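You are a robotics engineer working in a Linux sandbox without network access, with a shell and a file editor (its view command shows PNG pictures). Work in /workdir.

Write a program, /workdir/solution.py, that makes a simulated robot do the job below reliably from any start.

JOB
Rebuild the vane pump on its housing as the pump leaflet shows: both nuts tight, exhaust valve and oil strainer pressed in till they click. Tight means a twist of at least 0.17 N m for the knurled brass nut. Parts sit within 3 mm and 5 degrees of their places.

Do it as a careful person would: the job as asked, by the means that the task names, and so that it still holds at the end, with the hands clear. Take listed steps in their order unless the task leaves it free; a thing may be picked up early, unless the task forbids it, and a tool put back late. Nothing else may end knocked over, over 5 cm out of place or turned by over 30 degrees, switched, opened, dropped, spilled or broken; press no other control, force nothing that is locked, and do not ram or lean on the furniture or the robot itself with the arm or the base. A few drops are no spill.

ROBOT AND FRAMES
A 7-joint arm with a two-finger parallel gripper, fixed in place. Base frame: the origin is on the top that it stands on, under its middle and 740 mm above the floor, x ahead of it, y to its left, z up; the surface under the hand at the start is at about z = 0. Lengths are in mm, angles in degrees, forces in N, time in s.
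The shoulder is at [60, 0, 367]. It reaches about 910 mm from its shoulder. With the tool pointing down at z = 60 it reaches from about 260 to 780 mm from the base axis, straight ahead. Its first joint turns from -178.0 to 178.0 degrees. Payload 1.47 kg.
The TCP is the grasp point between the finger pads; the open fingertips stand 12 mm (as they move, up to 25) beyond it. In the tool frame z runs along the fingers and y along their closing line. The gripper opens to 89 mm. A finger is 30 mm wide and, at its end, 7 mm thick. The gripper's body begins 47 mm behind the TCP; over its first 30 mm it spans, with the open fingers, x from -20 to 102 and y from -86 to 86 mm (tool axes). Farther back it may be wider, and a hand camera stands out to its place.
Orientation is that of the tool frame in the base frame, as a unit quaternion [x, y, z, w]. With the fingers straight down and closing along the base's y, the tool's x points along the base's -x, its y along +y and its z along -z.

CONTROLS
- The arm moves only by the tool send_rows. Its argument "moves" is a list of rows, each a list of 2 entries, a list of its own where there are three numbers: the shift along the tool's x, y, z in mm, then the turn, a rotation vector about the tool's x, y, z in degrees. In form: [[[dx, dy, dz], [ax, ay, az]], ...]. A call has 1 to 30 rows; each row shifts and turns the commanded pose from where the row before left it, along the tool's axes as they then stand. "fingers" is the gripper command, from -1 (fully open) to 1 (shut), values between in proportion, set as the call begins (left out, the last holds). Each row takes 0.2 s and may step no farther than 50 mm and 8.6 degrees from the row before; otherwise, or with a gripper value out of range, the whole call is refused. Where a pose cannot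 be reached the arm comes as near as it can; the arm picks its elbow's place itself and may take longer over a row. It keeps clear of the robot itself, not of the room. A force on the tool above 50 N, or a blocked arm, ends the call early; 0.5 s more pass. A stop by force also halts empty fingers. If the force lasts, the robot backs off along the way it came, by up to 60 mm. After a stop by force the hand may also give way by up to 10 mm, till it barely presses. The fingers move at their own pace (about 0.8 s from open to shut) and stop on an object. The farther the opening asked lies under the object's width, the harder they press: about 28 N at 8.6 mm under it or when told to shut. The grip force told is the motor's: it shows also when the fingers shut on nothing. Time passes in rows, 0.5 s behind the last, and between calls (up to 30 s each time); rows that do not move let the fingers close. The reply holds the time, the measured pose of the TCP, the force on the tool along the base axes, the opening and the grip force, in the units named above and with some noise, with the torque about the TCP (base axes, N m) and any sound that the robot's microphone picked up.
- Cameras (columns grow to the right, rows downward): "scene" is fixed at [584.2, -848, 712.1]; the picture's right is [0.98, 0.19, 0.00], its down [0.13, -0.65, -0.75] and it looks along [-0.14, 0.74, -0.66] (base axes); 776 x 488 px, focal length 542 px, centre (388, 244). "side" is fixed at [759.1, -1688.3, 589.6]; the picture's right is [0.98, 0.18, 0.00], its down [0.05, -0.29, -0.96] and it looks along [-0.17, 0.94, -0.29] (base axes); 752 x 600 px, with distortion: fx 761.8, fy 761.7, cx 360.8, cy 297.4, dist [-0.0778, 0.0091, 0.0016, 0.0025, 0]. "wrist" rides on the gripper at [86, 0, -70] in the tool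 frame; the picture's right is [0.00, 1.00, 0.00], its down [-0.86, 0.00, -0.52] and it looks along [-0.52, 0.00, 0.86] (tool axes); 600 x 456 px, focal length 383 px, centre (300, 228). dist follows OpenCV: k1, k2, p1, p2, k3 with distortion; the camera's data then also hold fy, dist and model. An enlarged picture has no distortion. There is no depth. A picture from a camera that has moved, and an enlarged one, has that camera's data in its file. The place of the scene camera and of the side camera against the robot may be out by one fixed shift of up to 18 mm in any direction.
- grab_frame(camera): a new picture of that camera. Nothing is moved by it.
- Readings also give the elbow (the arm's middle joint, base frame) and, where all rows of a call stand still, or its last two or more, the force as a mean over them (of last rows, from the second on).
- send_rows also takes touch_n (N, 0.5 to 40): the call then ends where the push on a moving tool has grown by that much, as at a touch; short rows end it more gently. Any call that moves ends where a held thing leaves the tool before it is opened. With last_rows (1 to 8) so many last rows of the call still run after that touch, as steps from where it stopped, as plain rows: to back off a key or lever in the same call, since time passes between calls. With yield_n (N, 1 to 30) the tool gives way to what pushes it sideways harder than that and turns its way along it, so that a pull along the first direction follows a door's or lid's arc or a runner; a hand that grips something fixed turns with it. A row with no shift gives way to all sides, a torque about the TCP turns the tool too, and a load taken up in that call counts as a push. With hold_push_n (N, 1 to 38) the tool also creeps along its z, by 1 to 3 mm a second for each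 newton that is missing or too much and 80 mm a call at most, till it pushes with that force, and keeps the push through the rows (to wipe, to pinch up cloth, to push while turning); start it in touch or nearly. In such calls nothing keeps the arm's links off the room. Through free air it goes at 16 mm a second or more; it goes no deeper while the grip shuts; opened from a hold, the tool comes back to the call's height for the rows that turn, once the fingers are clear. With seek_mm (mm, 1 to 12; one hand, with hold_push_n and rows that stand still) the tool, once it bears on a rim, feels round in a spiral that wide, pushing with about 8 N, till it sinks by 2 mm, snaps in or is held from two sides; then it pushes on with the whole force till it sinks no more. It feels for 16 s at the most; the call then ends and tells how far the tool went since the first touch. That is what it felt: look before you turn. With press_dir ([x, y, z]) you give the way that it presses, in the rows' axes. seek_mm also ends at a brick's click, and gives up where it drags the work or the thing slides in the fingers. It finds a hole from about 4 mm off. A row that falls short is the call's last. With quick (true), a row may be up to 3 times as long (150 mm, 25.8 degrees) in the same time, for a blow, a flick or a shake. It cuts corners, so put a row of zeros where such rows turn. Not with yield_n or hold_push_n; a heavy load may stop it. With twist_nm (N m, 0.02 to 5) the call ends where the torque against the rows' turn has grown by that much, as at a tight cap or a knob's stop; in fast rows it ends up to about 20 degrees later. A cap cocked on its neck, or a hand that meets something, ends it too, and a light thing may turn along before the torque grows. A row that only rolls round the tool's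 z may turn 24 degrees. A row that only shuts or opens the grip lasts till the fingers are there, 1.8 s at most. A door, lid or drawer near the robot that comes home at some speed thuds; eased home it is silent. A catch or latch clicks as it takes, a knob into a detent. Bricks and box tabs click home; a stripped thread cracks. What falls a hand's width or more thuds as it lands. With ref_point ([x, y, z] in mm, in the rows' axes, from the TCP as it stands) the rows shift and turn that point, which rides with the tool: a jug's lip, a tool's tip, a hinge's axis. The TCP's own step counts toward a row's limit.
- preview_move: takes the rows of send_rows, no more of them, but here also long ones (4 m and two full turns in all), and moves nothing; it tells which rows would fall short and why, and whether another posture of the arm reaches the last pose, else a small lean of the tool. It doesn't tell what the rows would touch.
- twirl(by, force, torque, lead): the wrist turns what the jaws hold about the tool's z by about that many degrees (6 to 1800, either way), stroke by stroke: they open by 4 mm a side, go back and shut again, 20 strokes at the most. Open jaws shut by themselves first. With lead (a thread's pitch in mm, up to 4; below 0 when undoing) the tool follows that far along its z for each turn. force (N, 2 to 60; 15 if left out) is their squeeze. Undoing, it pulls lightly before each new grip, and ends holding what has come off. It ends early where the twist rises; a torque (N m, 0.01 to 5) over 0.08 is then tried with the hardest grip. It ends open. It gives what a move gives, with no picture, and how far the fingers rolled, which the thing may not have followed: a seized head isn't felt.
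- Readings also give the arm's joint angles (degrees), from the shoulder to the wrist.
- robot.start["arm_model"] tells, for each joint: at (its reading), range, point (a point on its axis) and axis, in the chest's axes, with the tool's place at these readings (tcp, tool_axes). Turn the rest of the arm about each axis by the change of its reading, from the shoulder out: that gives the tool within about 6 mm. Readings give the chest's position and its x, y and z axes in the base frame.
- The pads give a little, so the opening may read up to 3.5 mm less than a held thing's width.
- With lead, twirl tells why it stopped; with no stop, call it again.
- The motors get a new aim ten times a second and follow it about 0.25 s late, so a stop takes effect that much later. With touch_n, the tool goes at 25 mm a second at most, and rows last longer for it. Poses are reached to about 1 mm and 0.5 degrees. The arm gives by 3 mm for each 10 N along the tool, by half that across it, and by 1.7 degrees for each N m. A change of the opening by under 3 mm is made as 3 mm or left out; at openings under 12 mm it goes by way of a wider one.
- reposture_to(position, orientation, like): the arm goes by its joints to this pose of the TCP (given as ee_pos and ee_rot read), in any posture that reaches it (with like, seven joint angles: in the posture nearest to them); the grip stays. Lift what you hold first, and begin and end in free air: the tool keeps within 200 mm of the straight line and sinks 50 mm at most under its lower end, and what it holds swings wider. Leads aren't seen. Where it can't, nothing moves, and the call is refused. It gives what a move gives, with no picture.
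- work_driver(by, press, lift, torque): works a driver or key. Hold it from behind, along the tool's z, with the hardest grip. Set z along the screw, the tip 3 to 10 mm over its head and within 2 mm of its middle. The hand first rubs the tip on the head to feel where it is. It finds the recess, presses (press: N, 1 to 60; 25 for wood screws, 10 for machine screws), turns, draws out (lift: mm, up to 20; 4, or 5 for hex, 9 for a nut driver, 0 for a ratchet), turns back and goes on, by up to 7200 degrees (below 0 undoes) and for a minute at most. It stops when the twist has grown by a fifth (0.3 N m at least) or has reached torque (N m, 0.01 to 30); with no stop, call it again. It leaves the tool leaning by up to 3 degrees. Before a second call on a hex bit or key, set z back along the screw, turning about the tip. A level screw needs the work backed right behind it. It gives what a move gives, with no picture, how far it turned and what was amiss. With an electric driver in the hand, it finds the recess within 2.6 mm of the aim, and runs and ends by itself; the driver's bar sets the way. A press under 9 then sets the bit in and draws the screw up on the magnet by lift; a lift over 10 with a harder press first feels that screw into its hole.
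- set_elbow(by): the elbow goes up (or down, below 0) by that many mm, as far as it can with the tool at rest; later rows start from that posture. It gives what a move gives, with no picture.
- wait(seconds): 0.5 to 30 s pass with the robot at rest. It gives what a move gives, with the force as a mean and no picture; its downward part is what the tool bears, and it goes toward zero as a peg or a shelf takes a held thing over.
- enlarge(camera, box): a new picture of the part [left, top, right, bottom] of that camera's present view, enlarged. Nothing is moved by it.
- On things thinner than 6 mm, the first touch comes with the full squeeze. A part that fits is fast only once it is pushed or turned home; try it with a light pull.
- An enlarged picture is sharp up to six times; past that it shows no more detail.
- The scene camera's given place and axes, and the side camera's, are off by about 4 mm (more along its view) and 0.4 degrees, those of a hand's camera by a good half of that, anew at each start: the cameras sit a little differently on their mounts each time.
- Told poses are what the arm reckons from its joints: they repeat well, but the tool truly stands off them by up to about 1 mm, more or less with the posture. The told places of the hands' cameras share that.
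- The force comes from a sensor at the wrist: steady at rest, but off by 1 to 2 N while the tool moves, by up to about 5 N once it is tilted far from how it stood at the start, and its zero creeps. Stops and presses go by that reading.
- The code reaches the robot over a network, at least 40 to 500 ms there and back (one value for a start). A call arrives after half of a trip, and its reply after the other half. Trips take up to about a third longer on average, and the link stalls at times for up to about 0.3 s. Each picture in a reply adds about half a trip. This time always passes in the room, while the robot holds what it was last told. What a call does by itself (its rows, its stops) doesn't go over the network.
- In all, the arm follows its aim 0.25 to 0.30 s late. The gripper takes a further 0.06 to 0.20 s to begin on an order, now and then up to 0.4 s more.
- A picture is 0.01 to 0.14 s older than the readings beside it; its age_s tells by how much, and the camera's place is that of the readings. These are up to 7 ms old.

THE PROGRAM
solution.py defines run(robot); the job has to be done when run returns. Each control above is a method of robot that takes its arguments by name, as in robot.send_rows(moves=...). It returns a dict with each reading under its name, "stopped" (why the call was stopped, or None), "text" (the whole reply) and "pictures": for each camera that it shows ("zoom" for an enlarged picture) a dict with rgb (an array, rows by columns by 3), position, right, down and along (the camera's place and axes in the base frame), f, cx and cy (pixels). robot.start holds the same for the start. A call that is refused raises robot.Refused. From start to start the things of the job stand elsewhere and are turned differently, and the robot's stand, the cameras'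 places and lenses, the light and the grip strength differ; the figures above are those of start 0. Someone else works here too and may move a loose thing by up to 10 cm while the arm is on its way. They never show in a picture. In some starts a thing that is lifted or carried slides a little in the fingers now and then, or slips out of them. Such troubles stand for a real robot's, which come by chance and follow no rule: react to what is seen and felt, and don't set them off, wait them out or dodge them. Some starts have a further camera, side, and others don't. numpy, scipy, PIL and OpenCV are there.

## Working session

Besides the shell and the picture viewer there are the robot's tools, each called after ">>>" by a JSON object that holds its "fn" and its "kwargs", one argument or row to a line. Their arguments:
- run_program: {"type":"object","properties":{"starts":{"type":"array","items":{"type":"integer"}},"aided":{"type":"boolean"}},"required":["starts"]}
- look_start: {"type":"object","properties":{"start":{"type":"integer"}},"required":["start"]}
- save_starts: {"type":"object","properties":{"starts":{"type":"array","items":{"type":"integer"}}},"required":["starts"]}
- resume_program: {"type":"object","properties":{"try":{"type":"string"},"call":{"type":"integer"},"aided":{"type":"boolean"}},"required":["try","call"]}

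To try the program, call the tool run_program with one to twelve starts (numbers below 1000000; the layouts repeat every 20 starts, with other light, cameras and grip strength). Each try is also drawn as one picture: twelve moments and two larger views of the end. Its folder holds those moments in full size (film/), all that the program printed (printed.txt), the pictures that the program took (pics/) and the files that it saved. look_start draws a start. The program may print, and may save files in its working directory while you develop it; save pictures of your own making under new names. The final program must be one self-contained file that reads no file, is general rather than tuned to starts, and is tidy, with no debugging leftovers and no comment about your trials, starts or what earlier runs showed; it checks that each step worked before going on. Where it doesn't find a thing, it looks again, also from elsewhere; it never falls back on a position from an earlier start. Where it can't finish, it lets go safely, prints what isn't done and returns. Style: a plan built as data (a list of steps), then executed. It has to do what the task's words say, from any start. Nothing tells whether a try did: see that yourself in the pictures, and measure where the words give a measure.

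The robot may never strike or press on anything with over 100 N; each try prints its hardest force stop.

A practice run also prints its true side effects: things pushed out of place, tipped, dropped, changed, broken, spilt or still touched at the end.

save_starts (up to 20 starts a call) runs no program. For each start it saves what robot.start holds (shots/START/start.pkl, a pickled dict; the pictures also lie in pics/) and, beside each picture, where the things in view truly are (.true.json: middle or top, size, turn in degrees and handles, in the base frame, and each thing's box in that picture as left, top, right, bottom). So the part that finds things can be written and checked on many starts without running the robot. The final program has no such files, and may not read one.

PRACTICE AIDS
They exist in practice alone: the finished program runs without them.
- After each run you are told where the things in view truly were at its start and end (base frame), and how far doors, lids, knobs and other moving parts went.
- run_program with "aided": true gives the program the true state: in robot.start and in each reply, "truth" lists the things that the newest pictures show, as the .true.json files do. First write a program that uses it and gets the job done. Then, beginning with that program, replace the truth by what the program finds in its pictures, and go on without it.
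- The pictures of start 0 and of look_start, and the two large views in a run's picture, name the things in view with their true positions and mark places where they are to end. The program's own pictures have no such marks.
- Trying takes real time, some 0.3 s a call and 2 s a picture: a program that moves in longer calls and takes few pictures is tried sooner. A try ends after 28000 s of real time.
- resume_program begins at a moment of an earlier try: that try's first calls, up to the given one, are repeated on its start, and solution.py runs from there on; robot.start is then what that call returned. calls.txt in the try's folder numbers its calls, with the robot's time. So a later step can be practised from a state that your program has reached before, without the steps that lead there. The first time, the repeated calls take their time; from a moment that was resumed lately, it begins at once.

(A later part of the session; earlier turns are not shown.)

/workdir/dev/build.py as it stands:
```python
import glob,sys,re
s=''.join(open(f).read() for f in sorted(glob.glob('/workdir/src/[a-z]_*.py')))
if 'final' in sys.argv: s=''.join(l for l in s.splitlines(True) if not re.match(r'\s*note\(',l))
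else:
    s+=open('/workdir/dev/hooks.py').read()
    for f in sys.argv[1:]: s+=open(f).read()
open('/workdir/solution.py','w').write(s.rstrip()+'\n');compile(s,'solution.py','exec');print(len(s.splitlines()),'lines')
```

```bash
cd /workdir; cat runs/055_start210/printed.txt; cut -c1-220 runs/055_start210/log.txt | head -70
```

```text
[1 515s]   saw tall ring [ 327.94 -253.53   13.  ] 0 0.0 0.99
[1 515s]   saw end cover [ 635.51 -116.8    11.  ] 0 0.0 0.96
[1 515s]   saw knurled nut [523.64 -28.65   7.5 ] 0 0.0 1.0
[1 515s]   saw shaft seal [ 488.66 -223.66   22.85] 0 0.0 0.91
[1 515s]   saw knurled nut [ 399.19 -167.57    7.5 ] 0 0.0 0.88
[1 515s]   saw washer [ 578.86 -317.64   20.8 ] 0 0.0 0.83
[1 515s]   saw washer [ 537.18 -274.41   20.8 ] 0 0.0 0.83
[1 515s]   saw brown vane [ 520.14 -173.28   24.65] 0 0.0 0.83
[1 515s]   saw brown vane [ 547.96 -201.84   24.65] 0 0.0 0.74
[1 515s]   saw short ring [362.28 124.49   8.  ] 0 0.0 1.0
[1 515s]   saw tall rotor [298.39  14.91  12.9 ] 0 0.0 0.98
[1 515s]   saw short rotor [286.35 257.41   7.9 ] 0 0.0 0.68
[1 515s]   saw knurled nut [524.13 -29.15   7.5 ] 0 0.0 0.84
[1 515s]   saw green vane [448.32  83.93   7.65] 0 0.0 0.83
[1 515s]   saw short ring [364.67 133.72   8.  ] 0 0.0 0.56
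[1 515s]   saw middle plate [ 763.85 -260.03   15.  ] 0 0.0 1.0
[1 515s]   saw end cover [ 635.17 -116.75   11.  ] 0 0.0 0.84
[1 515s]   saw washer [ 536.71 -274.13   20.8 ] 0 0.0 1.0
[1 515s]   saw brown vane [ 519.84 -172.27   24.65] 0 0.0 0.99
[1 515s]   saw green vane [ 742.01 -342.9     7.65] 0 0.0 0.94
[1 515s]   saw shaft seal [ 488.19 -223.48   22.85] 0 0.0 0.91
[1 515s]   saw washer [ 578.39 -317.44   20.8 ] 0 0.0 0.89
[1 515s]   saw brown vane [ 547.52 -201.14   24.65] 0 0.0 0.82
[1 515s]   saw exhaust valve [ 468.48 -431.02    8.64] 2 0.0 0.77
[1 515s]   saw middle plate [ 763.86 -260.52   15.  ] 0 0.0 0.97
[1 515s]   saw end cover [ 635.2  -117.27   11.  ] 0 0.0 0.91
[1 515s]   saw knurled nut [523.27 -29.08   7.5 ] 0 0.0 0.94
[1 515s]   saw shaft seal [ 488.09 -224.45   22.85] 0 0.0 0.93
[1 515s]   saw washer [ 536.87 -275.     20.8 ] 0 0.0 0.88
[1 515s]   saw brown vane [ 518.64 -176.48   22.  ] 2 0.0 0.79
[1 515s]   saw brown vane [ 547.56 -202.31   24.65] 0 0.0 0.74
[1 515s]   saw oil strainer [ 800.35 -121.94    8.98] 1 0.0 0.72
[1 515s]   saw tall ring [ 328.22 -252.71   13.  ] 0 0.0 1.0
[1 515s]   saw short rotor [285.99 257.28   7.9 ] 0 0.0 0.99
[1 515s]   saw shaft seal [ 488.27 -223.08   22.86] 0 0.0 0.99
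[1 515s]   saw knurled nut [ 399.28 -167.41    7.5 ] 0 0.0 0.96
[1 515s]   saw green vane [ 630.29 -140.52    2.5 ] 1 0.0 0.74
[1 515s] case 052_start210 9 [('end cover', array([ 636., -117.,   11.])), ('knurled nut', array([524., -29.,   8.])), ('washer', array([ 537., -274.,   21.])), ('washer', array([ 578., -317.,   21.])), ('exhaust valve',
[2 515s] ===== green vane
[2 515s] fetch False
[5 548s]   verify green vane [ 627.76 -144.63   10.5 ] 1 0.0 0.63 True
[5 548s]   saw green vane [ 627.76 -144.63   10.5 ] 1 0.0 1.63
[6 548s] restage 1 [1]
[9 566s] grasp green vane 20 [ 8.    0.   21.49] pick 0.0 37.09 place 0.0 -102.91
[10 566s] hover [ 628.08 -145.     10.5 ] [ 0.32 -0.36  0.  ] 0.75
[13 572s]     alight 33.75 [0.2 0.2 0. ]
[14 572s]     alight 33.85 [0.2 0.2 0. ]
[15 574s]     alight 33.25 [0.1 0.1 1.3]
[16 576s] gripped 20.0 26.5 [-0.8  0.1  3. ] err [ 0.18 -0.16 -0.64]
[20 582s] held [-0.16  0.06  0.  ] [-0.    0.    0.29] 0.6
[22 588s]   lower [-0.32  0.36  2.48] [-0.2  0.1 -0.2] True
[27 593s]   saw green vane [ 418.85 -300.9     2.5 ] 1 0.0 0.88
[30 598s]   verify green vane [ 418.91 -300.73    2.47] 1 0.0 0.82 True
[30 598s]   saw green vane [ 418.91 -300.73    2.47] 1 0.0 1.82
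[31 598s] restage 1 [0]
[33 606s] grasp green vane 20 [-12.5    0.    22.13] pick 64.0 77.76 place 26.0 -50.0
[34 606s] hover [ 419.03 -301.22    2.47] [ 0.12 -0.5   0.  ] 0.79
[37 612s]     alight 24.89 [ 0.1 -0.4  0.2]
[38 613s]     alight 24.79 [-0.7  0.1  2.7]
[39 615s] gripped 20.0 24.7 [-0.8  0.2  2.8] err [-0.62 -0.47 -0.52]
[43 623s] held [ 0.32 -0.    0.1 ] [-0.    0.    0.08] 0.46
[45 629s]   lower [-0.79  0.46  1.77] [-0.5  0.4  0.4] True
[50 634s]   saw green vane [ 371.31 -365.82    7.65] 0 0.0 0.7
[53 639s]   verify green vane [ 371.21 -365.49    7.65] 0 0.0 0.71 True
[53 639s]   saw green vane [ 371.21 -365.49    7.65] 0 0.0 1.71
[56 644s] grasp green vane 5 [-4.    0.   18.81] pick 0.0 36.64 place 0.0 -45.05
[57 644s] hover [ 371.02 -366.06    7.65] [-0.19 -0.58  0.  ] 0.95
[60 650s] gripped 4.8 27.0 [0.  0.4 0.3] err [ 0.1  -0.59 -0.26]
[64 657s] held [-0.21 -0.   -0.06] [-0. -0.  0.] 0.25
[64 657s] pump [0.57 0.05 0.28] -0.23 0.8
```

>>> {"fn": "resume_program", "kwargs": {
  "try": "052_start207",
  "call": 464
}}

```text
start 207: the program ran to its end; ended at 1292 s after 53 calls; force stops 0; side effects: none; picture: runs/056_start207/film.png
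truly, at the start (base frame, mm): orange shaft seal middle [141.0, -580.0, 23.0], turned -103.0 degrees; tall slotted rotor middle [45.0, -272.0, 13.0], turned 51.0 degrees; tall stator ring middle [240.0, -233.0, 13.0], turned 178.0 degrees; tall brown vane middle [201.0, -578.0, 25.0], turned -13.0 degrees; tall brown vane middle [192.0, -617.0, 25.0], turned -13.0 degrees; short slotted rotor middle [312.0, -110.0, 8.0], turned -83.0 degrees; short stator ring middle [468.0, -103.0, 8.0], turned -105.0 degrees; short green vane middle [321.0, -321.0, 8.0], turned 143.0 degrees; short green vane middle [334.0, -636.0, 8.0], turned 32.0 degrees; flat middle plate middle [320.0, -759.0, 15.0], turned -76.0 degrees; black end cover middle [308.0, -512.0, 11.0], turned 81.0 degrees; small steel washer middle [125.0, -648.0, 21.0], turned -103.0 degrees; small steel washer middle [111.0, -706.0, 21.0], turned -103.0 degrees; knurled brass nut middle [102.0, -364.0, 8.0], turned -121.0 degrees; knurled brass nut middle [84.0, -422.0, 8.0], turned -110.0 degrees; red exhaust valve middle [468.0, -697.0, 8.0], turned -110.0 degrees
truly, at the end (base frame, mm): orange shaft seal middle [200.0, -410.0, 31.0], turned -101.0 degrees; tall slotted rotor middle [200.0, -410.0, 47.0], turned 90.0 degrees; tall stator ring middle [204.0, -410.0, 47.0], turned -90.0 degrees; tall brown vane middle [200.0, -389.0, 47.0], turned -90.0 degrees; tall brown vane middle [201.0, -431.0, 47.0], turned -90.0 degrees; short slotted rotor middle [200.0, -410.0, 74.0], turned -91.0 degrees; short stator ring middle [204.0, -409.0, 74.0], turned -90.0 degrees; short green vane middle [200.0, -429.0, 74.0], turned 90.0 degrees; short green vane middle [201.0, -390.0, 74.0], turned 89.0 degrees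; flat middle plate middle [204.0, -411.0, 63.0], turned -90.0 degrees; black end cover middle [204.0, -410.0, 93.0], turned -90.0 degrees; small steel washer middle [187.0, -460.0, 91.0], turned -98.0 degrees; small steel washer middle [186.0, -360.0, 91.0], turned -99.0 degrees; knurled brass nut middle [186.0, -360.0, 99.0], turned -55.0 degrees; knurled brass nut middle [186.0, -460.0, 99.0], turned 76.0 degrees; red exhaust valve middle [468.0, -697.0, 8.0], turned -110.0 degrees
```

```bash
cd /workdir; cat runs/056_start207/printed.txt; grep -v "   saw" runs/056_start207/log.txt | cut -c1-200 | head -70
```

```text
[1 999s] case 052_start207 14 [('oil strainer', array([ 411., -695.,    9.])), ('knurled nut', array([ 110., -440.,    7.])), ('knurled nut', array([ 144., -296.,   12.]))]
[2 999s] ===== knurled nut
[2 999s] fetch False
[5 1032s]   verify knurled nut [ 109.9  -440.14    7.5 ] 2 0.0 0.84 True
[6 1032s] restage 2 [1]
[8 1044s] grasp knurled nut 25 [-11.     0.    19.77] pick 64.0 -60.0 place 26.0 -100.0
[9 1044s] hover [ 109.79 -440.7     7.51] [-0.11 -0.56  0.01] 0.36
[12 1050s] gripped 24.8 25.9 [ 0.3 -0.2  0.8] err [0.62 0.09 0.41]
[15 1057s] straighten [-66.5  47.  -34.6 101.6  27.8  68.  -15.3] 17.33
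[16 1058s]    -> [-95.1  40.5  -1.4 102.3   2.9  63.3   1.4] [-0.11  0.11  0.28]
[17 1058s] held [ 0.13  0.01 -0.27] [-0.    0.01 -0.19] 0.93
[17 1058s]   flipped? 0.58 0.93
[19 1064s]   lower [0.07 0.02 2.27] [ 0.4 -0.3  0.7] True
[27 1073s]   verify knurled nut [  -0.95 -434.46   12.53] 1 0.0 0.96 True
[29 1078s] straighten [-132.1   56.    33.5  155.1    9.7  -73.9  -31. ] 17.68
[30 1080s]    -> [-94.4  46.8  -2.1 156.    1.6 -70.7   2.9] [-0.33  0.08  0.05]
[30 1080s] grasp knurled nut 25 [-4.    0.   21.14] pick 48.0 -99.49 place 42.0 -75.55
[31 1080s] hover [  -1.17 -435.1    12.53] [-0.22 -0.63  0.  ] 0.72
[34 1088s] gripped 24.4 24.6 [ 0.3 -0.3  0. ] err [0.23 0.09 0.48]
[38 1094s] held [ 0.02 -0.02  0.05] [ 0.    0.01 -0.02] 0.59
[38 1094s]   slid? [-0.05 -0.01 -0.01] [ 0.    3.29 -0.13] 0.97
[38 1094s]   flipped? 0.62 0.97
[38 1094s] pump [0.06 0.28 0.52] 0.1 0.75
[40 1101s]   lower [-0.06 -0.16  1.56] [-0.2  0.   0.5] True
[40 1101s]   down 0.29 [ 0.09 -0.22  0.29] [-0.2  0.   0.5]
[47 1174s]   > twirl fingers rolled: 1140.0 | strokes: 7
[47 1174s] twirl 102.29 [-18.5  37.9 -57.7 123.8  48.4  45.  163. ] 38.0 [ 0.4 -0.1 -0.1]
[48 1234s]   > twirl fingers rolled: 900.0 | strokes: 6
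[48 1234s] twirl 100.86 [-16.6  39.9 -59.8 123.9  51.7  45.9 161.1] 37.6 [ 0.2 -0.2 -0.1]
[49 1258s]   > twirl fingers rolled: 133.0 | strokes: 3 | stopped: the twist at the wrist rose to the torque asked for
[49 1258s] twirl 100.46 [-30.4  29.3 -44.3 125.6  35.9  37.6  74. ] 37.6 [ 0.3 -0.1 -0.1]
[50 1273s]   > twirl fingers rolled: 29.0 | strokes: 2 | stopped: the twist at the wrist rose to the torque asked for
[50 1273s] snug 99.95 [-24.3  33.1 -50.8 125.   42.4  40.2 107.6] 36.4 [ 0.5  0.6 -0.2]
[51 1290s]   > twirl fingers rolled: 60.0 | strokes: 3
[51 1290s] snug 99.76 [-16.4  40.2 -59.9 123.9  52.3  45.8 160.9] 37.6 [ 0.4  0.3 -0.1]
[53 1292s] pump [ 0.35 -0.25  0.02] -0.12 0.64
[53 1292s] sight 0 [0.03 0.04 0.07 0.   0.   0.  ] 0.83 0.58
[53 1292s] pump [ 0.25 -0.32  0.16] 0.01 0.66
[53 1292s] sight 5.5 [ 0.13 -0.01  0.01  0.    0.    0.  ] 0.29 0.53
[53 1292s] real 1298 cpu 48 pics 9
```

```bash
cd /workdir && cp solution.py /tmp/harness_final.py && python3 dev/build.py final && python3 dev/lint.py && cp solution.py /tmp/solution_057.py && rm -rf /tmp/src_057 && cp -r src /tmp/src_057
```

```text
2593 lines
unused top ['run']
undefined []
unused local edges 153 {'eye'}
longest [(134, 1572), (134, 1834), (135, 1954), (137, 2151), (141, 2330)]
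[]
```

>>> {"fn": "save_starts", "kwargs": {
  "starts": [5000]
}}

```text
shots/5000: start.pkl, pics/000_scene.true.json, pics/000_wrist.true.json, pics/000_side.true.json
```

```bash
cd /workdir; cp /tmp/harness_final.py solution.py
```

```text
(no output)
```

>>> {"fn": "resume_program", "kwargs": {
  "try": "052_start209",
  "call": 447
}}

```text
start 209: the program ran to its end; ended at 1327 s after 52 calls; force stops 0; side effects: none; picture: runs/058_start209/film.png
truly, at the start (base frame, mm): orange shaft seal middle [518.0, -245.0, 23.0], turned -43.0 degrees; tall slotted rotor middle [277.0, 128.0, 13.0], turned -137.0 degrees; tall stator ring middle [226.0, -38.0, 13.0], turned -36.0 degrees; tall brown vane middle [547.0, -193.0, 25.0], turned 47.0 degrees; tall brown vane middle [576.0, -220.0, 25.0], turned 47.0 degrees; short slotted rotor middle [370.0, 242.0, 8.0], turned 95.0 degrees; short stator ring middle [449.0, 59.0, 8.0], turned 0.0 degrees; short green vane middle [497.0, -40.0, 8.0], turned -48.0 degrees; short green vane middle [763.0, -129.0, 8.0], turned 177.0 degrees; flat middle plate middle [731.0, -226.0, 15.0], turned -56.0 degrees; black end cover middle [621.0, -82.0, 11.0], turned -38.0 degrees; small steel washer middle [570.0, -293.0, 21.0], turned -43.0 degrees; small steel washer middle [614.0, -334.0, 21.0], turned -43.0 degrees; knurled brass nut middle [303.0, -132.0, 8.0], turned -23.0 degrees; knurled brass nut middle [567.0, 24.0, 8.0], turned 126.0 degrees; red exhaust valve middle [388.0, -295.0, 8.0], turned -26.0 degrees
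truly, at the end (base frame, mm): orange shaft seal middle [432.0, -78.0, 31.0], turned -37.0 degrees; tall slotted rotor middle [431.0, -78.0, 47.0], turned 134.0 degrees; tall stator ring middle [434.0, -75.0, 47.0], turned -45.0 degrees; tall brown vane middle [417.0, -63.0, 47.0], turned -45.0 degrees; tall brown vane middle [445.0, -91.0, 47.0], turned -46.0 degrees; short slotted rotor middle [432.0, -78.0, 74.0], turned -45.0 degrees; short stator ring middle [435.0, -75.0, 74.0], turned -45.0 degrees; short green vane middle [446.0, -92.0, 74.0], turned 135.0 degrees; short green vane middle [418.0, -64.0, 74.0], turned -45.0 degrees; flat middle plate middle [434.0, -76.0, 63.0], turned -45.0 degrees; black end cover middle [434.0, -75.0, 93.0], turned -45.0 degrees; small steel washer middle [386.0, -53.0, 91.0], turned -39.0 degrees; small steel washer middle [457.0, -123.0, 91.0], turned -42.0 degrees; knurled brass nut middle [386.0, -52.0, 99.0], turned -23.0 degrees; knurled brass nut middle [457.0, -123.0, 99.0], turned -127.0 degrees; red exhaust valve middle [433.0, -46.0, 95.0], turned -83.0 degrees
```

```bash
cd /workdir && cp /tmp/solution_057.py solution.py; cat runs/058_start209/printed.txt; grep -v "   saw" runs/058_start209/log.txt | cut -c1-170 | head -70
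```

```text
[1 1216s] case 052_start209 16 [('exhaust valve', array([ 390., -296.,    9.]))]
[2 1216s] ===== exhaust valve
[2 1216s] fetch False
[5 1249s]   verify exhaust valve [ 389.47 -295.45    8.64] 2 0.0 0.04 True
[14 1261s]   verify exhaust valve [ 432.34 -360.44   10.26] 1 0.0 0.81 True
[17 1266s] grasp exhaust valve 12 [ 0.    0.   18.92] pick 40.0 -39.52 place 2.3 -90.02
[18 1266s] hover [ 432.7  -360.95   10.26] [ 0.36 -0.51 -0.  ] 0.83
[21 1275s] gripped 11.2 25.1 [0.3 0.2 0. ] err [ 0.04 -0.85  0.77]
[24 1282s] straighten [-47.7  -1.2  39.7 147.4   5.7  33.9  77.1] 1.52
[25 1284s]    -> [-47.7  -1.1  39.8 147.3   5.6  33.9  77.3] [0.47 0.42 0.48]
[26 1284s] held [-0.05  0.01  0.06] [-0. -0.  0.] 0.67
[26 1284s]   slid? [-0.24  0.05  0.37] [ 0.   -2.13  0.02] 0.7
[26 1284s] pump [-0.08 -0.16 -0.05] 0.1 0.8
[28 1289s]   lower [-0.34  0.48  4.12] [-0.2  0.   0.9] True
[29 1290s]     worm [ 0.  -0.1 -0.5] [ 0.52 -0.39 -1.  ] [-2.3 -1.1  1.5]
[30 1292s]     worm [-0.1 -0.2 -0.5] [ 0.01 -0.63 -2.  ] [-1.4 -0.1  3. ]
[31 1293s]     worm [-0.2  0.  -1.3] [-0.3  -0.66 -3.  ] [-1.8 -0.3  4.3]
[32 1294s]     worm [-0.2  0.  -1.7] [-0.69 -0.72 -4.  ] [-2.1 -0.2  5.5]
[32 1294s]   remedy work_in 5.82 [-2.1 -0.2  5.5]
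[32 1294s]   down 1.22 [-0.55  0.53  1.22] [-2.1 -0.2  5.5]
[33 1296s]     bear [ 0.  -0.2 -0.7] [-0.75 -0.75 -4.8 ] [-3.3  1.2 11.3] 11.6
[34 1297s]     bear [ 0.3  0.  -2.1] [-1.14 -0.5  -7.3 ] [-4.2  1.3 13.3] 11.6
[35 1299s]     bear [ 0.7 -0.2 -2.9] [-1.8  -0.35 -9.8 ] [-4.3  1.  17.8] 11.6
[36 1300s]   > send_rows heard: snap
[36 1300s]     bear [ 0.   0.  -6.1] [ -2.66  -0.13 -11.6 ] [ 0.2  0.2 11.9] 11.6
[36 1300s] push -0.28 [ 0.2  0.2 11.9] 11.6 True
[42 1311s] straighten [-45.    1.   37.7 148.1  -0.7  31.   38.4] 1.6
[43 1313s]    -> [-45.    1.   37.7 148.1  -0.7  31.   38.4] [-0.19 -0.09 -0.36]
[46 1319s]     bear [0.1 0.1 0. ] [-0.25 -0.19 -2.5 ] [-2.5  0.4  6. ] 0.0
[47 1320s]     bear [ 0.   0.2 -0.1] [-0.6 -0.2 -5. ] [-4.7  1.9 14. ] 0.0
[48 1322s]     bear [ 0.1  0.2 -0.1] [-1.16 -0.07 -7.5 ] [-7.5  2.2 20.2] 0.0
[49 1324s]     bear [ 0.   0.3 -0.2] [ -2.11   0.1  -10.  ] [-8.6  1.9 27.8] 0.0
[49 1324s] press 107.51 [-8.6  1.9 27.8] True
[52 1327s] pump [-0.26 -0.01  0.08] -0.04 0.67
[52 1327s] sight 0 [-0.12 -0.31  0.03  0.    0.   -0.  ] 0.82 1.0
[52 1327s] real 1612 cpu 41 pics 8
```

>>> {"fn": "run_program", "kwargs": {
  "starts": [213,214,215,216,217,218,219,220,221,222,223,224]
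}}

```text
start 213: the program ran to its end; ended at 1385 s after 539 calls; force stops 0; side effects: none; picture: runs/059_start213/film.png
truly, at the start (base frame, mm): orange shaft seal middle [415.0, -326.0, 23.0], turned -37.0 degrees; tall slotted rotor middle [263.0, 142.0, 13.0], turned -64.0 degrees; tall stator ring middle [237.0, -73.0, 13.0], turned 46.0 degrees; tall brown vane middle [437.0, -270.0, 25.0], turned 53.0 degrees; tall brown vane middle [469.0, -294.0, 25.0], turned 53.0 degrees; short slotted rotor middle [320.0, 243.0, 8.0], turned 20.0 degrees; short stator ring middle [404.0, 42.0, 8.0], turned -37.0 degrees; short green vane middle [489.0, -140.0, 8.0], turned 47.0 degrees; short green vane middle [719.0, -371.0, 8.0], turned -159.0 degrees; flat middle plate middle [695.0, -264.0, 15.0], turned -38.0 degrees; black end cover middle [598.0, -162.0, 11.0], turned -46.0 degrees; small steel washer middle [471.0, -367.0, 21.0], turned -37.0 degrees; small steel washer middle [519.0, -403.0, 21.0], turned -37.0 degrees; knurled brass nut middle [280.0, -168.0, 8.0], turned -154.0 degrees; knurled brass nut middle [316.0, -213.0, 8.0], turned -34.0 degrees; red exhaust valve middle [483.0, -66.0, 8.0], turned 117.0 degrees
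truly, at the end (base frame, mm): orange shaft seal middle [396.0, -113.0, 31.0], turned -33.0 degrees; tall slotted rotor middle [396.0, -113.0, 47.0], turned -45.0 degrees; tall stator ring middle [398.0, -110.0, 47.0], turned -45.0 degrees; tall brown vane middle [382.0, -99.0, 47.0], turned -45.0 degrees; tall brown vane middle [411.0, -127.0, 47.0], turned -44.0 degrees; short slotted rotor middle [396.0, -113.0, 74.0], turned -45.0 degrees; short stator ring middle [399.0, -110.0, 74.0], turned -45.0 degrees; short green vane middle [410.0, -127.0, 74.0], turned 135.0 degrees; short green vane middle [382.0, -99.0, 74.0], turned -44.0 degrees; flat middle plate middle [398.0, -110.0, 63.0], turned -45.0 degrees; black end cover middle [399.0, -110.0, 93.0], turned -45.0 degrees; small steel washer middle [351.0, -87.0, 91.0], turned 0.0 degrees; small steel washer middle [422.0, -158.0, 91.0], turned -15.0 degrees; knurled brass nut middle [351.0, -88.0, 99.0], turned -141.0 degrees; knurled brass nut middle [421.0, -158.0, 99.0], turned -31.0 degrees; red exhaust valve middle [398.0, -81.0, 95.0], turned -81.0 degrees
Trying again: the fingers met something beside the short ring.
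The pump is rebuilt.

start 214: the program ran to its end; ended at 1379 s after 557 calls; force stops 0; side effects: none; picture: runs/059_start214/film.png
truly, at the start (base frame, mm): orange shaft seal middle [519.0, -208.0, 23.0], turned -49.0 degrees; tall slotted rotor middle [213.0, 82.0, 13.0], turned 5.0 degrees; tall stator ring middle [233.0, -73.0, 13.0], turned 63.0 degrees; tall brown vane middle [553.0, -159.0, 25.0], turned 41.0 degrees; tall brown vane middle [579.0, -189.0, 25.0], turned 41.0 degrees; short slotted rotor middle [358.0, 290.0, 8.0], turned 132.0 degrees; short stator ring middle [352.0, 113.0, 8.0], turned -36.0 degrees; short green vane middle [494.0, -317.0, 8.0], turned 118.0 degrees; short green vane middle [426.0, -258.0, 8.0], turned 115.0 degrees; flat middle plate middle [780.0, -223.0, 15.0], turned -52.0 degrees; black end cover middle [648.0, -111.0, 11.0], turned -38.0 degrees; small steel washer middle [564.0, -261.0, 21.0], turned -49.0 degrees; small steel washer middle [604.0, -306.0, 21.0], turned -49.0 degrees; knurled brass nut middle [511.0, 34.0, 8.0], turned -120.0 degrees; knurled brass nut middle [343.0, 2.0, 8.0], turned -58.0 degrees; red exhaust valve middle [741.0, -439.0, 9.0], turned 91.0 degrees
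truly, at the end (base frame, mm): orange shaft seal middle [432.0, -78.0, 31.0], turned -48.0 degrees; tall slotted rotor middle [431.0, -78.0, 47.0], turned -44.0 degrees; tall stator ring middle [434.0, -75.0, 47.0], turned -45.0 degrees; tall brown vane middle [417.0, -65.0, 47.0], turned -44.0 degrees; tall brown vane middle [445.0, -93.0, 47.0], turned -45.0 degrees; short slotted rotor middle [431.0, -78.0, 74.0], turned -45.0 degrees; short stator ring middle [434.0, -75.0, 74.0], turned -45.0 degrees; short green vane middle [446.0, -92.0, 74.0], turned 136.0 degrees; short green vane middle [417.0, -64.0, 74.0], turned 135.0 degrees; flat middle plate middle [435.0, -75.0, 63.0], turned -45.0 degrees; black end cover middle [434.0, -75.0, 93.0], turned -45.0 degrees; small steel washer middle [457.0, -123.0, 91.0], turned -38.0 degrees; small steel washer middle [387.0, -53.0, 91.0], turned -39.0 degrees; knurled brass nut middle [386.0, -52.0, 99.0], turned -150.0 degrees; knurled brass nut middle [457.0, -123.0, 99.0], turned -176.0 degrees; red exhaust valve middle [434.0, -46.0, 95.0], turned -80.0 degrees
Trying again: the arm stopped short (stopped in row 8: the held thing left the tool; the commanded pose is now the measured one).
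Trying again: the brown vane lies otherwise than it seemed.
The pump is rebuilt.

start 215: the program ran to its end; ended at 1419 s after 566 calls; force stops 0; side effects: none; picture: runs/059_start215/film.png
truly, at the start (base frame, mm): orange shaft seal middle [509.0, -239.0, 23.0], turned -45.0 degrees; tall slotted rotor middle [299.0, -184.0, 13.0], turned -177.0 degrees; tall stator ring middle [227.0, -62.0, 13.0], turned -151.0 degrees; tall brown vane middle [540.0, -188.0, 25.0], turned 45.0 degrees; tall brown vane middle [568.0, -216.0, 25.0], turned 45.0 degrees; short slotted rotor middle [303.0, 273.0, 8.0], turned -32.0 degrees; short stator ring middle [363.0, 99.0, 8.0], turned 5.0 degrees; short green vane middle [723.0, -372.0, 8.0], turned -136.0 degrees; short green vane middle [530.0, 32.0, 8.0], turned -30.0 degrees; flat middle plate middle [782.0, -219.0, 15.0], turned -56.0 degrees; black end cover middle [602.0, -70.0, 11.0], turned 127.0 degrees; small steel washer middle [559.0, -289.0, 21.0], turned -45.0 degrees; small steel washer middle [601.0, -332.0, 21.0], turned -45.0 degrees; knurled brass nut middle [396.0, -235.0, 8.0], turned 108.0 degrees; knurled brass nut middle [470.0, 28.0, 8.0], turned 149.0 degrees; red exhaust valve middle [678.0, -175.0, 9.0], turned 177.0 degrees
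truly, at the end (base frame, mm): orange shaft seal middle [432.0, -78.0, 31.0], turned -40.0 degrees; tall slotted rotor middle [432.0, -78.0, 47.0], turned 135.0 degrees; tall stator ring middle [434.0, -75.0, 47.0], turned -45.0 degrees; tall brown vane middle [446.0, -92.0, 47.0], turned -45.0 degrees; tall brown vane middle [417.0, -63.0, 47.0], turned -45.0 degrees; short slotted rotor middle [431.0, -78.0, 74.0], turned -45.0 degrees; short stator ring middle [434.0, -75.0, 74.0], turned -45.0 degrees; short green vane middle [446.0, -92.0, 74.0], turned 135.0 degrees; short green vane middle [417.0, -64.0, 74.0], turned -42.0 degrees; flat middle plate middle [434.0, -75.0, 63.0], turned -45.0 degrees; black end cover middle [435.0, -75.0, 93.0], turned -45.0 degrees; small steel washer middle [386.0, -52.0, 91.0], turned -44.0 degrees; small steel washer middle [457.0, -123.0, 91.0], turned -44.0 degrees; knurled brass nut middle [386.0, -52.0, 99.0], turned 96.0 degrees; knurled brass nut middle [457.0, -123.0, 99.0], turned 99.0 degrees; red exhaust valve middle [434.0, -46.0, 95.0], turned 82.0 degrees
Trying again: the fingers did not close on the knurled nut as they should.
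The pump is rebuilt.

start 216: the program ran to its end; ended at 1342 s after 525 calls; force stops 0; side effects: none; picture: runs/059_start216/film.png
truly, at the start (base frame, mm): orange shaft seal middle [509.0, -233.0, 23.0], turned -44.0 degrees; tall slotted rotor middle [169.0, 107.0, 13.0], turned -124.0 degrees; tall stator ring middle [240.0, 7.0, 13.0], turned 141.0 degrees; tall brown vane middle [539.0, -181.0, 25.0], turned 46.0 degrees; tall brown vane middle [568.0, -209.0, 25.0], turned 46.0 degrees; short slotted rotor middle [346.0, 335.0, 8.0], turned 12.0 degrees; short stator ring middle [319.0, 122.0, 8.0], turned 128.0 degrees; short green vane middle [551.0, -43.0, 8.0], turned -47.0 degrees; short green vane middle [493.0, -327.0, 8.0], turned -75.0 degrees; flat middle plate middle [772.0, -225.0, 15.0], turned -49.0 degrees; black end cover middle [634.0, -115.0, 11.0], turned -37.0 degrees; small steel washer middle [560.0, -282.0, 21.0], turned -44.0 degrees; small steel washer middle [603.0, -323.0, 21.0], turned -44.0 degrees; knurled brass nut middle [350.0, 7.0, 8.0], turned 137.0 degrees; knurled brass nut middle [563.0, 6.0, 8.0], turned -147.0 degrees; red exhaust valve middle [304.0, -170.0, 9.0], turned -148.0 degrees
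truly, at the end (base frame, mm): orange shaft seal middle [432.0, -78.0, 31.0], turned -42.0 degrees; tall slotted rotor middle [432.0, -78.0, 47.0], turned -44.0 degrees; tall stator ring middle [435.0, -75.0, 47.0], turned -45.0 degrees; tall brown vane middle [417.0, -64.0, 47.0], turned -43.0 degrees; tall brown vane middle [446.0, -92.0, 47.0], turned -44.0 degrees; short slotted rotor middle [432.0, -78.0, 74.0], turned -44.0 degrees; short stator ring middle [434.0, -75.0, 74.0], turned -45.0 degrees; short green vane middle [418.0, -64.0, 74.0], turned -44.0 degrees; short green vane middle [446.0, -92.0, 74.0], turned -45.0 degrees; flat middle plate middle [434.0, -75.0, 63.0], turned -44.0 degrees; black end cover middle [434.0, -75.0, 93.0], turned -45.0 degrees; small steel washer middle [386.0, -52.0, 91.0], turned -43.0 degrees; small steel washer middle [457.0, -123.0, 91.0], turned -43.0 degrees; knurled brass nut middle [457.0, -123.0, 99.0], turned 34.0 degrees; knurled brass nut middle [386.0, -52.0, 99.0], turned -58.0 degrees; red exhaust valve middle [433.0, -46.0, 95.0], turned 80.0 degrees
Trying again: the short rotor has left the fingers.
Trying again: the short rotor has left the fingers.
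The pump is rebuilt.

start 217: the program ran to its end; ended at 1338 s after 565 calls; force stops 0; side effects: none; picture: runs/059_start217/film.png
truly, at the start (base frame, mm): orange shaft seal middle [188.0, -555.0, 23.0], turned -90.0 degrees; tall slotted rotor middle [115.0, -402.0, 13.0], turned 39.0 degrees; tall stator ring middle [243.0, -266.0, 13.0], turned 4.0 degrees; tall brown vane middle [246.0, -540.0, 25.0], turned 0.0 degrees; tall brown vane middle [246.0, -580.0, 25.0], turned 0.0 degrees; short slotted rotor middle [375.0, -210.0, 8.0], turned 14.0 degrees; short stator ring middle [270.0, -134.0, 8.0], turned -107.0 degrees; short green vane middle [284.0, -453.0, 16.0], turned 60.0 degrees; short green vane middle [237.0, -498.0, 3.0], turned 10.0 degrees; flat middle plate middle [373.0, -723.0, 15.0], turned -85.0 degrees; black end cover middle [348.0, -581.0, 11.0], turned -89.0 degrees; small steel washer middle [188.0, -625.0, 21.0], turned -90.0 degrees; small steel washer middle [187.0, -685.0, 21.0], turned -90.0 degrees; knurled brass nut middle [112.0, -504.0, 8.0], turned -101.0 degrees; knurled brass nut middle [400.0, -375.0, 8.0], turned -115.0 degrees; red exhaust valve middle [392.0, -472.0, 9.0], turned -103.0 degrees
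truly, at the end (base frame, mm): orange shaft seal middle [250.0, -410.0, 31.0], turned -74.0 degrees; tall slotted rotor middle [250.0, -410.0, 47.0], turned 90.0 degrees; tall stator ring middle [254.0, -410.0, 47.0], turned -90.0 degrees; tall brown vane middle [250.0, -430.0, 47.0], turned -90.0 degrees; tall brown vane middle [250.0, -389.0, 47.0], turned -88.0 degrees; short slotted rotor middle [251.0, -410.0, 74.0], turned -89.0 degrees; short stator ring middle [254.0, -409.0, 74.0], turned -90.0 degrees; short green vane middle [251.0, -390.0, 74.0], turned 90.0 degrees; short green vane middle [251.0, -430.0, 74.0], turned -90.0 degrees; flat middle plate middle [254.0, -410.0, 63.0], turned -90.0 degrees; black end cover middle [254.0, -410.0, 93.0], turned -90.0 degrees; small steel washer middle [236.0, -460.0, 91.0], turned -104.0 degrees; small steel washer middle [236.0, -360.0, 91.0], turned -88.0 degrees; knurled brass nut middle [236.0, -460.0, 99.0], turned -98.0 degrees; knurled brass nut middle [236.0, -360.0, 99.0], turned -132.0 degrees; red exhaust valve middle [274.0, -389.0, 95.0], turned 34.0 degrees
Trying again: the brown vane lies otherwise than it seemed.
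The pump is rebuilt.

start 218: the program ran to its end; ended at 1376 s after 550 calls; force stops 0; side effects: none; picture: runs/059_start218/film.png
truly, at the start (base frame, mm): orange shaft seal middle [429.0, -230.0, 23.0], turned -47.0 degrees; tall slotted rotor middle [194.0, -193.0, 13.0], turned 112.0 degrees; tall stator ring middle [233.0, -6.0, 13.0], turned 141.0 degrees; tall brown vane middle [462.0, -179.0, 25.0], turned 43.0 degrees; tall brown vane middle [489.0, -208.0, 25.0], turned 43.0 degrees; short slotted rotor middle [351.0, 268.0, 8.0], turned -83.0 degrees; short stator ring middle [313.0, 103.0, 8.0], turned -128.0 degrees; short green vane middle [361.0, -268.0, 8.0], turned -107.0 degrees; short green vane middle [255.0, -163.0, 8.0], turned 171.0 degrees; flat middle plate middle [715.0, -205.0, 15.0], turned -45.0 degrees; black end cover middle [541.0, -94.0, 11.0], turned -52.0 degrees; small steel washer middle [477.0, -281.0, 21.0], turned -47.0 degrees; small steel washer middle [518.0, -325.0, 21.0], turned -47.0 degrees; knurled brass nut middle [232.0, -130.0, 8.0], turned 54.0 degrees; knurled brass nut middle [406.0, 25.0, 8.0], turned -106.0 degrees; red exhaust valve middle [334.0, -211.0, 8.0], turned 111.0 degrees
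truly, at the end (base frame, mm): orange shaft seal middle [361.0, -78.0, 31.0], turned -31.0 degrees; tall slotted rotor middle [361.0, -78.0, 47.0], turned 135.0 degrees; tall stator ring middle [364.0, -75.0, 47.0], turned -45.0 degrees; tall brown vane middle [375.0, -93.0, 47.0], turned -45.0 degrees; tall brown vane middle [346.0, -64.0, 47.0], turned -45.0 degrees; short slotted rotor middle [361.0, -78.0, 74.0], turned 135.0 degrees; short stator ring middle [364.0, -75.0, 74.0], turned -45.0 degrees; short green vane middle [347.0, -64.0, 74.0], turned -45.0 degrees; short green vane middle [375.0, -92.0, 74.0], turned 135.0 degrees; flat middle plate middle [363.0, -75.0, 63.0], turned -45.0 degrees; black end cover middle [364.0, -75.0, 93.0], turned -45.0 degrees; small steel washer middle [386.0, -123.0, 91.0], turned -33.0 degrees; small steel washer middle [316.0, -52.0, 91.0], turned -32.0 degrees; knurled brass nut middle [386.0, -123.0, 99.0], turned 51.0 degrees; knurled brass nut middle [315.0, -52.0, 99.0], turned -176.0 degrees; red exhaust valve middle [363.0, -46.0, 95.0], turned 65.0 degrees
Trying again: the green vane has left the fingers.
The pump is rebuilt.

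start 219: the program ran to its end; ended at 1470 s after 608 calls; force stops 0; side effects: none; picture: runs/059_start219/film.png
truly, at the start (base frame, mm): orange shaft seal middle [185.0, -415.0, 23.0], turned -90.0 degrees; tall slotted rotor middle [104.0, -253.0, 13.0], turned 170.0 degrees; tall stator ring middle [202.0, -18.0, 13.0], turned 93.0 degrees; tall brown vane middle [242.0, -400.0, 25.0], turned 0.0 degrees; tall brown vane middle [243.0, -440.0, 25.0], turned 0.0 degrees; short slotted rotor middle [341.0, 91.0, 8.0], turned 110.0 degrees; short stator ring middle [361.0, -74.0, 8.0], turned 34.0 degrees; short green vane middle [287.0, -170.0, 8.0], turned -26.0 degrees; short green vane middle [147.0, -313.0, 8.0], turned -42.0 degrees; flat middle plate middle [375.0, -608.0, 15.0], turned -83.0 degrees; black end cover middle [351.0, -417.0, 11.0], turned -76.0 degrees; small steel washer middle [185.0, -485.0, 21.0], turned -90.0 degrees; small steel washer middle [185.0, -545.0, 21.0], turned -90.0 degrees; knurled brass nut middle [386.0, -304.0, 8.0], turned -177.0 degrees; knurled brass nut middle [171.0, -204.0, 8.0], turned -50.0 degrees; red exhaust valve middle [488.0, -488.0, 9.0], turned 73.0 degrees
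truly, at the end (base frame, mm): orange shaft seal middle [251.0, -260.0, 31.0], turned -75.0 degrees; tall slotted rotor middle [250.0, -260.0, 47.0], turned 90.0 degrees; tall stator ring middle [254.0, -260.0, 47.0], turned -90.0 degrees; tall brown vane middle [250.0, -280.0, 47.0], turned 90.0 degrees; tall brown vane middle [250.0, -240.0, 47.0], turned -89.0 degrees; short slotted rotor middle [250.0, -260.0, 74.0], turned 90.0 degrees; short stator ring middle [254.0, -260.0, 74.0], turned -90.0 degrees; short green vane middle [250.0, -240.0, 74.0], turned -90.0 degrees; flat middle plate middle [254.0, -260.0, 63.0], turned -90.0 degrees; black end cover middle [254.0, -260.0, 93.0], turned -90.0 degrees; small steel washer middle [236.0, -310.0, 91.0], turned -91.0 degrees; small steel washer middle [236.0, -210.0, 91.0], turned -73.0 degrees; knurled brass nut middle [236.0, -210.0, 99.0], turned 165.0 degrees; knurled brass nut middle [236.0, -310.0, 99.0], turned -150.0 degrees; red exhaust valve middle [274.0, -239.0, 95.0], turned 54.0 degrees; white oil strainer middle [274.0, -281.0, 99.0], turned -44.0 degrees
The pump is rebuilt.

start 220: the program ran to its end; ended at 1539 s after 649 calls; force stops 0; side effects: none; picture: runs/059_start220/film.png
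truly, at the start (base frame, mm): orange shaft seal middle [443.0, -197.0, 23.0], turned -50.0 degrees; tall slotted rotor middle [300.0, 172.0, 13.0], turned -122.0 degrees; tall stator ring middle [220.0, 25.0, 13.0], turned 148.0 degrees; tall brown vane middle [478.0, -148.0, 25.0], turned 40.0 degrees; tall brown vane middle [504.0, -179.0, 25.0], turned 40.0 degrees; short slotted rotor middle [330.0, 316.0, 8.0], turned 71.0 degrees; short stator ring middle [370.0, 63.0, 8.0], turned -129.0 degrees; short green vane middle [491.0, -58.0, 8.0], turned -149.0 degrees; short green vane middle [384.0, -281.0, 8.0], turned 27.0 degrees; flat middle plate middle [712.0, -230.0, 15.0], turned -19.0 degrees; black end cover middle [576.0, -99.0, 11.0], turned -44.0 degrees; small steel washer middle [488.0, -251.0, 21.0], turned -50.0 degrees; small steel washer middle [526.0, -297.0, 21.0], turned -50.0 degrees; knurled brass nut middle [297.0, -210.0, 8.0], turned -155.0 degrees; knurled brass nut middle [259.0, -119.0, 8.0], turned 91.0 degrees; red exhaust valve middle [587.0, -446.0, 9.0], turned -155.0 degrees
truly, at the end (base frame, mm): orange shaft seal middle [361.0, -78.0, 31.0], turned -18.0 degrees; tall slotted rotor middle [361.0, -78.0, 47.0], turned 135.0 degrees; tall stator ring middle [364.0, -75.0, 47.0], turned -45.0 degrees; tall brown vane middle [376.0, -93.0, 47.0], turned -45.0 degrees; tall brown vane middle [346.0, -63.0, 47.0], turned -44.0 degrees; short slotted rotor middle [361.0, -78.0, 74.0], turned -44.0 degrees; short stator ring middle [364.0, -75.0, 74.0], turned -45.0 degrees; short green vane middle [347.0, -64.0, 74.0], turned 138.0 degrees; short green vane middle [375.0, -92.0, 74.0], turned -44.0 degrees; flat middle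 plate middle [364.0, -75.0, 63.0], turned -45.0 degrees; black end cover middle [363.0, -76.0, 93.0], turned -45.0 degrees; small steel washer middle [315.0, -53.0, 91.0], turned -38.0 degrees; small steel washer middle [386.0, -124.0, 91.0], turned -34.0 degrees; knurled brass nut middle [386.0, -123.0, 99.0], turned -142.0 degrees; knurled brass nut middle [315.0, -52.0, 99.0], turned 65.0 degrees; red exhaust valve middle [363.0, -46.0, 95.0], turned -43.0 degrees
Trying again: the shaft seal does not go in.
Trying again: the tall ring lies otherwise than it seemed.
Trying again: the middle plate has left the fingers.
Trying again: the green vane lies otherwise than it seemed.
The pump is rebuilt.

start 221: the program ran to its end; ended at 1308 s after 545 calls; force stops 0; side effects: none; picture: runs/059_start221/film.png
truly, at the start (base frame, mm): orange shaft seal middle [496.0, -218.0, 23.0], turned -49.0 degrees; tall slotted rotor middle [219.0, 7.0, 13.0], turned -55.0 degrees; tall stator ring middle [259.0, -169.0, 13.0], turned -60.0 degrees; tall brown vane middle [531.0, -168.0, 25.0], turned 41.0 degrees; tall brown vane middle [557.0, -199.0, 25.0], turned 41.0 degrees; short slotted rotor middle [156.0, 216.0, 8.0], turned 20.0 degrees; short stator ring middle [365.0, 153.0, 8.0], turned -69.0 degrees; short green vane middle [414.0, -135.0, 16.0], turned -130.0 degrees; short green vane middle [487.0, -322.0, 8.0], turned -111.0 degrees; flat middle plate middle [727.0, -216.0, 15.0], turned -62.0 degrees; black end cover middle [628.0, -90.0, 11.0], turned -48.0 degrees; small steel washer middle [542.0, -271.0, 21.0], turned -49.0 degrees; small steel washer middle [581.0, -316.0, 21.0], turned -49.0 degrees; knurled brass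 nut middle [508.0, -23.0, 8.0], turned 0.0 degrees; knurled brass nut middle [484.0, 88.0, 8.0], turned -176.0 degrees; red exhaust valve middle [444.0, -434.0, 9.0], turned -152.0 degrees
truly, at the end (base frame, mm): orange shaft seal middle [432.0, -78.0, 31.0], turned -60.0 degrees; tall slotted rotor middle [431.0, -78.0, 47.0], turned -46.0 degrees; tall stator ring middle [435.0, -75.0, 47.0], turned -45.0 degrees; tall brown vane middle [417.0, -63.0, 47.0], turned -46.0 degrees; tall brown vane middle [446.0, -93.0, 47.0], turned 134.0 degrees; short slotted rotor middle [431.0, -78.0, 74.0], turned -45.0 degrees; short stator ring middle [434.0, -75.0, 74.0], turned -44.0 degrees; short green vane middle [417.0, -64.0, 74.0], turned -46.0 degrees; short green vane middle [445.0, -91.0, 74.0], turned -45.0 degrees; flat middle plate middle [434.0, -75.0, 63.0], turned -45.0 degrees; black end cover middle [434.0, -75.0, 93.0], turned -45.0 degrees; small steel washer middle [457.0, -123.0, 91.0], turned -35.0 degrees; small steel washer middle [386.0, -53.0, 91.0], turned -42.0 degrees; knurled brass nut middle [457.0, -123.0, 99.0], turned -57.0 degrees; knurled brass nut middle [386.0, -52.0, 99.0], turned 168.0 degrees; red exhaust valve middle [434.0, -46.0, 95.0], turned 99.0 degrees
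The pump is rebuilt.

start 222: the program ran to its end; ended at 1490 s after 587 calls; force stops 0; side effects: none; picture: runs/059_start222/film.png
truly, at the start (base frame, mm): orange shaft seal middle [570.0, 192.0, 23.0], turned -3.0 degrees; tall slotted rotor middle [323.0, 130.0, 13.0], turned 101.0 degrees; tall stator ring middle [258.0, 229.0, 13.0], turned -12.0 degrees; tall brown vane middle [558.0, 251.0, 25.0], turned 87.0 degrees; tall brown vane middle [598.0, 249.0, 25.0], turned 87.0 degrees; short slotted rotor middle [63.0, 382.0, 8.0], turned -87.0 degrees; short stator ring middle [235.0, 346.0, 8.0], turned 10.0 degrees; short green vane middle [837.0, 198.0, 8.0], turned 145.0 degrees; short green vane middle [480.0, 146.0, 8.0], turned -135.0 degrees; flat middle plate middle [720.0, 406.0, 15.0], turned -5.0 degrees; black end cover middle [572.0, 368.0, 11.0], turned 12.0 degrees; small steel washer middle [640.0, 189.0, 21.0], turned -3.0 degrees; small steel washer middle [700.0, 186.0, 21.0], turned -3.0 degrees; knurled brass nut middle [132.0, 245.0, 8.0], turned 172.0 degrees; knurled brass nut middle [123.0, 383.0, 8.0], turned 96.0 degrees; red exhaust valve middle [438.0, 71.0, 8.0], turned -98.0 degrees
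truly, at the end (base frame, mm): orange shaft seal middle [411.0, 250.0, 31.0], turned 14.0 degrees; tall slotted rotor middle [410.0, 250.0, 47.0], turned 180.0 degrees; tall stator ring middle [409.0, 254.0, 47.0], turned 0.0 degrees; tall brown vane middle [390.0, 250.0, 47.0], turned -2.0 degrees; tall brown vane middle [430.0, 250.0, 47.0], turned 180.0 degrees; short slotted rotor middle [410.0, 250.0, 74.0], turned -180.0 degrees; short stator ring middle [411.0, 253.0, 74.0], turned 0.0 degrees; short green vane middle [430.0, 250.0, 74.0], turned -180.0 degrees; short green vane middle [390.0, 250.0, 74.0], turned 179.0 degrees; flat middle plate middle [410.0, 253.0, 63.0], turned 0.0 degrees; black end cover middle [410.0, 253.0, 93.0], turned 0.0 degrees; small steel washer middle [460.0, 236.0, 91.0], turned 3.0 degrees; small steel washer middle [360.0, 235.0, 91.0], turned 11.0 degrees; knurled brass nut middle [360.0, 236.0, 99.0], turned 110.0 degrees; knurled brass nut middle [460.0, 236.0, 99.0], turned 37.0 degrees; red exhaust valve middle [389.0, 273.0, 95.0], turned -36.0 degrees
Trying again: the oil strainer has left the fingers.
The pump is rebuilt.

start 223: the program ran to its end; ended at 1288 s after 493 calls; force stops 0; side effects: none; picture: runs/059_start223/film.png
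truly, at the start (base frame, mm): orange shaft seal middle [489.0, -235.0, 23.0], turned -61.0 degrees; tall slotted rotor middle [181.0, 72.0, 13.0], turned 110.0 degrees; tall stator ring middle [267.0, -111.0, 13.0], turned -160.0 degrees; tall brown vane middle [532.0, -193.0, 25.0], turned 29.0 degrees; tall brown vane middle [552.0, -228.0, 25.0], turned 29.0 degrees; short slotted rotor middle [328.0, 274.0, 8.0], turned -40.0 degrees; short stator ring middle [390.0, 142.0, 8.0], turned -58.0 degrees; short green vane middle [360.0, -193.0, 8.0], turned -22.0 degrees; short green vane middle [530.0, 31.0, 8.0], turned -6.0 degrees; flat middle plate middle [731.0, -202.0, 15.0], turned -33.0 degrees; black end cover middle [627.0, -92.0, 11.0], turned -34.0 degrees; small steel washer middle [523.0, -296.0, 21.0], turned -61.0 degrees; small steel washer middle [553.0, -348.0, 21.0], turned -61.0 degrees; knurled brass nut middle [376.0, 24.0, 8.0], turned -48.0 degrees; knurled brass nut middle [475.0, 73.0, 8.0], turned -31.0 degrees; red exhaust valve middle [341.0, -3.0, 9.0], turned 103.0 degrees
truly, at the end (base frame, mm): orange shaft seal middle [432.0, -78.0, 31.0], turned -62.0 degrees; tall slotted rotor middle [431.0, -78.0, 47.0], turned 135.0 degrees; tall stator ring middle [435.0, -75.0, 47.0], turned -45.0 degrees; tall brown vane middle [446.0, -93.0, 47.0], turned 134.0 degrees; tall brown vane middle [417.0, -63.0, 47.0], turned -45.0 degrees; short slotted rotor middle [431.0, -78.0, 74.0], turned -45.0 degrees; short stator ring middle [434.0, -75.0, 74.0], turned -45.0 degrees; short green vane middle [417.0, -63.0, 74.0], turned -45.0 degrees; short green vane middle [446.0, -92.0, 74.0], turned -45.0 degrees; flat middle plate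 middle [434.0, -75.0, 63.0], turned -45.0 degrees; black end cover middle [435.0, -75.0, 93.0], turned -45.0 degrees; small steel washer middle [386.0, -52.0, 91.0], turned -31.0 degrees; small steel washer middle [457.0, -123.0, 91.0], turned -34.0 degrees; knurled brass nut middle [386.0, -52.0, 99.0], turned -139.0 degrees; knurled brass nut middle [457.0, -123.0, 99.0], turned -59.0 degrees; red exhaust valve middle [434.0, -46.0, 95.0], turned -136.0 degrees
Trying again: the short ring lies otherwise than it seemed.
Trying again: the fingers did not close on the oil strainer as they should.
The pump is rebuilt.

start 224: the program ran to its end; ended at 1422 s after 596 calls; force stops 0; side effects: none; picture: runs/059_start224/film.png
truly, at the start (base frame, mm): orange shaft seal middle [484.0, -302.0, 23.0], turned -53.0 degrees; tall slotted rotor middle [182.0, 154.0, 13.0], turned -146.0 degrees; tall stator ring middle [283.0, 276.0, 13.0], turned 138.0 degrees; tall brown vane middle [521.0, -255.0, 25.0], turned 37.0 degrees; tall brown vane middle [545.0, -287.0, 25.0], turned 37.0 degrees; short slotted rotor middle [252.0, -118.0, 8.0], turned 149.0 degrees; short stator ring middle [267.0, 43.0, 8.0], turned 51.0 degrees; short green vane middle [705.0, -134.0, 8.0], turned 45.0 degrees; short green vane middle [347.0, -141.0, 16.0], turned 106.0 degrees; flat middle plate middle [687.0, -268.0, 15.0], turned -52.0 degrees; black end cover middle [574.0, -129.0, 11.0], turned -53.0 degrees; small steel washer middle [526.0, -358.0, 21.0], turned -53.0 degrees; small steel washer middle [562.0, -406.0, 21.0], turned -53.0 degrees; knurled brass nut middle [159.0, -109.0, 8.0], turned 63.0 degrees; knurled brass nut middle [502.0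, -61.0, 8.0], turned 153.0 degrees; red exhaust valve middle [774.0, -123.0, 8.0], turned -45.0 degrees
truly, at the end (base frame, mm): orange shaft seal middle [396.0, -113.0, 31.0], turned -65.0 degrees; tall slotted rotor middle [396.0, -113.0, 47.0], turned 135.0 degrees; tall stator ring middle [399.0, -110.0, 47.0], turned -45.0 degrees; tall brown vane middle [382.0, -98.0, 47.0], turned -46.0 degrees; tall brown vane middle [411.0, -128.0, 47.0], turned -46.0 degrees; short slotted rotor middle [396.0, -113.0, 74.0], turned 136.0 degrees; short stator ring middle [398.0, -110.0, 74.0], turned -45.0 degrees; short green vane middle [382.0, -99.0, 74.0], turned -44.0 degrees; short green vane middle [410.0, -127.0, 74.0], turned -44.0 degrees; flat middle plate middle [399.0, -111.0, 63.0], turned -45.0 degrees; black end cover middle [398.0, -110.0, 93.0], turned -45.0 degrees; small steel washer middle [351.0, -88.0, 91.0], turned -29.0 degrees; small steel washer middle [422.0, -159.0, 91.0], turned -46.0 degrees; knurled brass nut middle [421.0, -158.0, 99.0], turned 16.0 degrees; knurled brass nut middle [351.0, -88.0, 99.0], turned 127.0 degrees; red exhaust valve middle [398.0, -81.0, 95.0], turned 82.0 degrees
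Trying again: the fingers did not close on the oil strainer as they should.
The pump is rebuilt.
```

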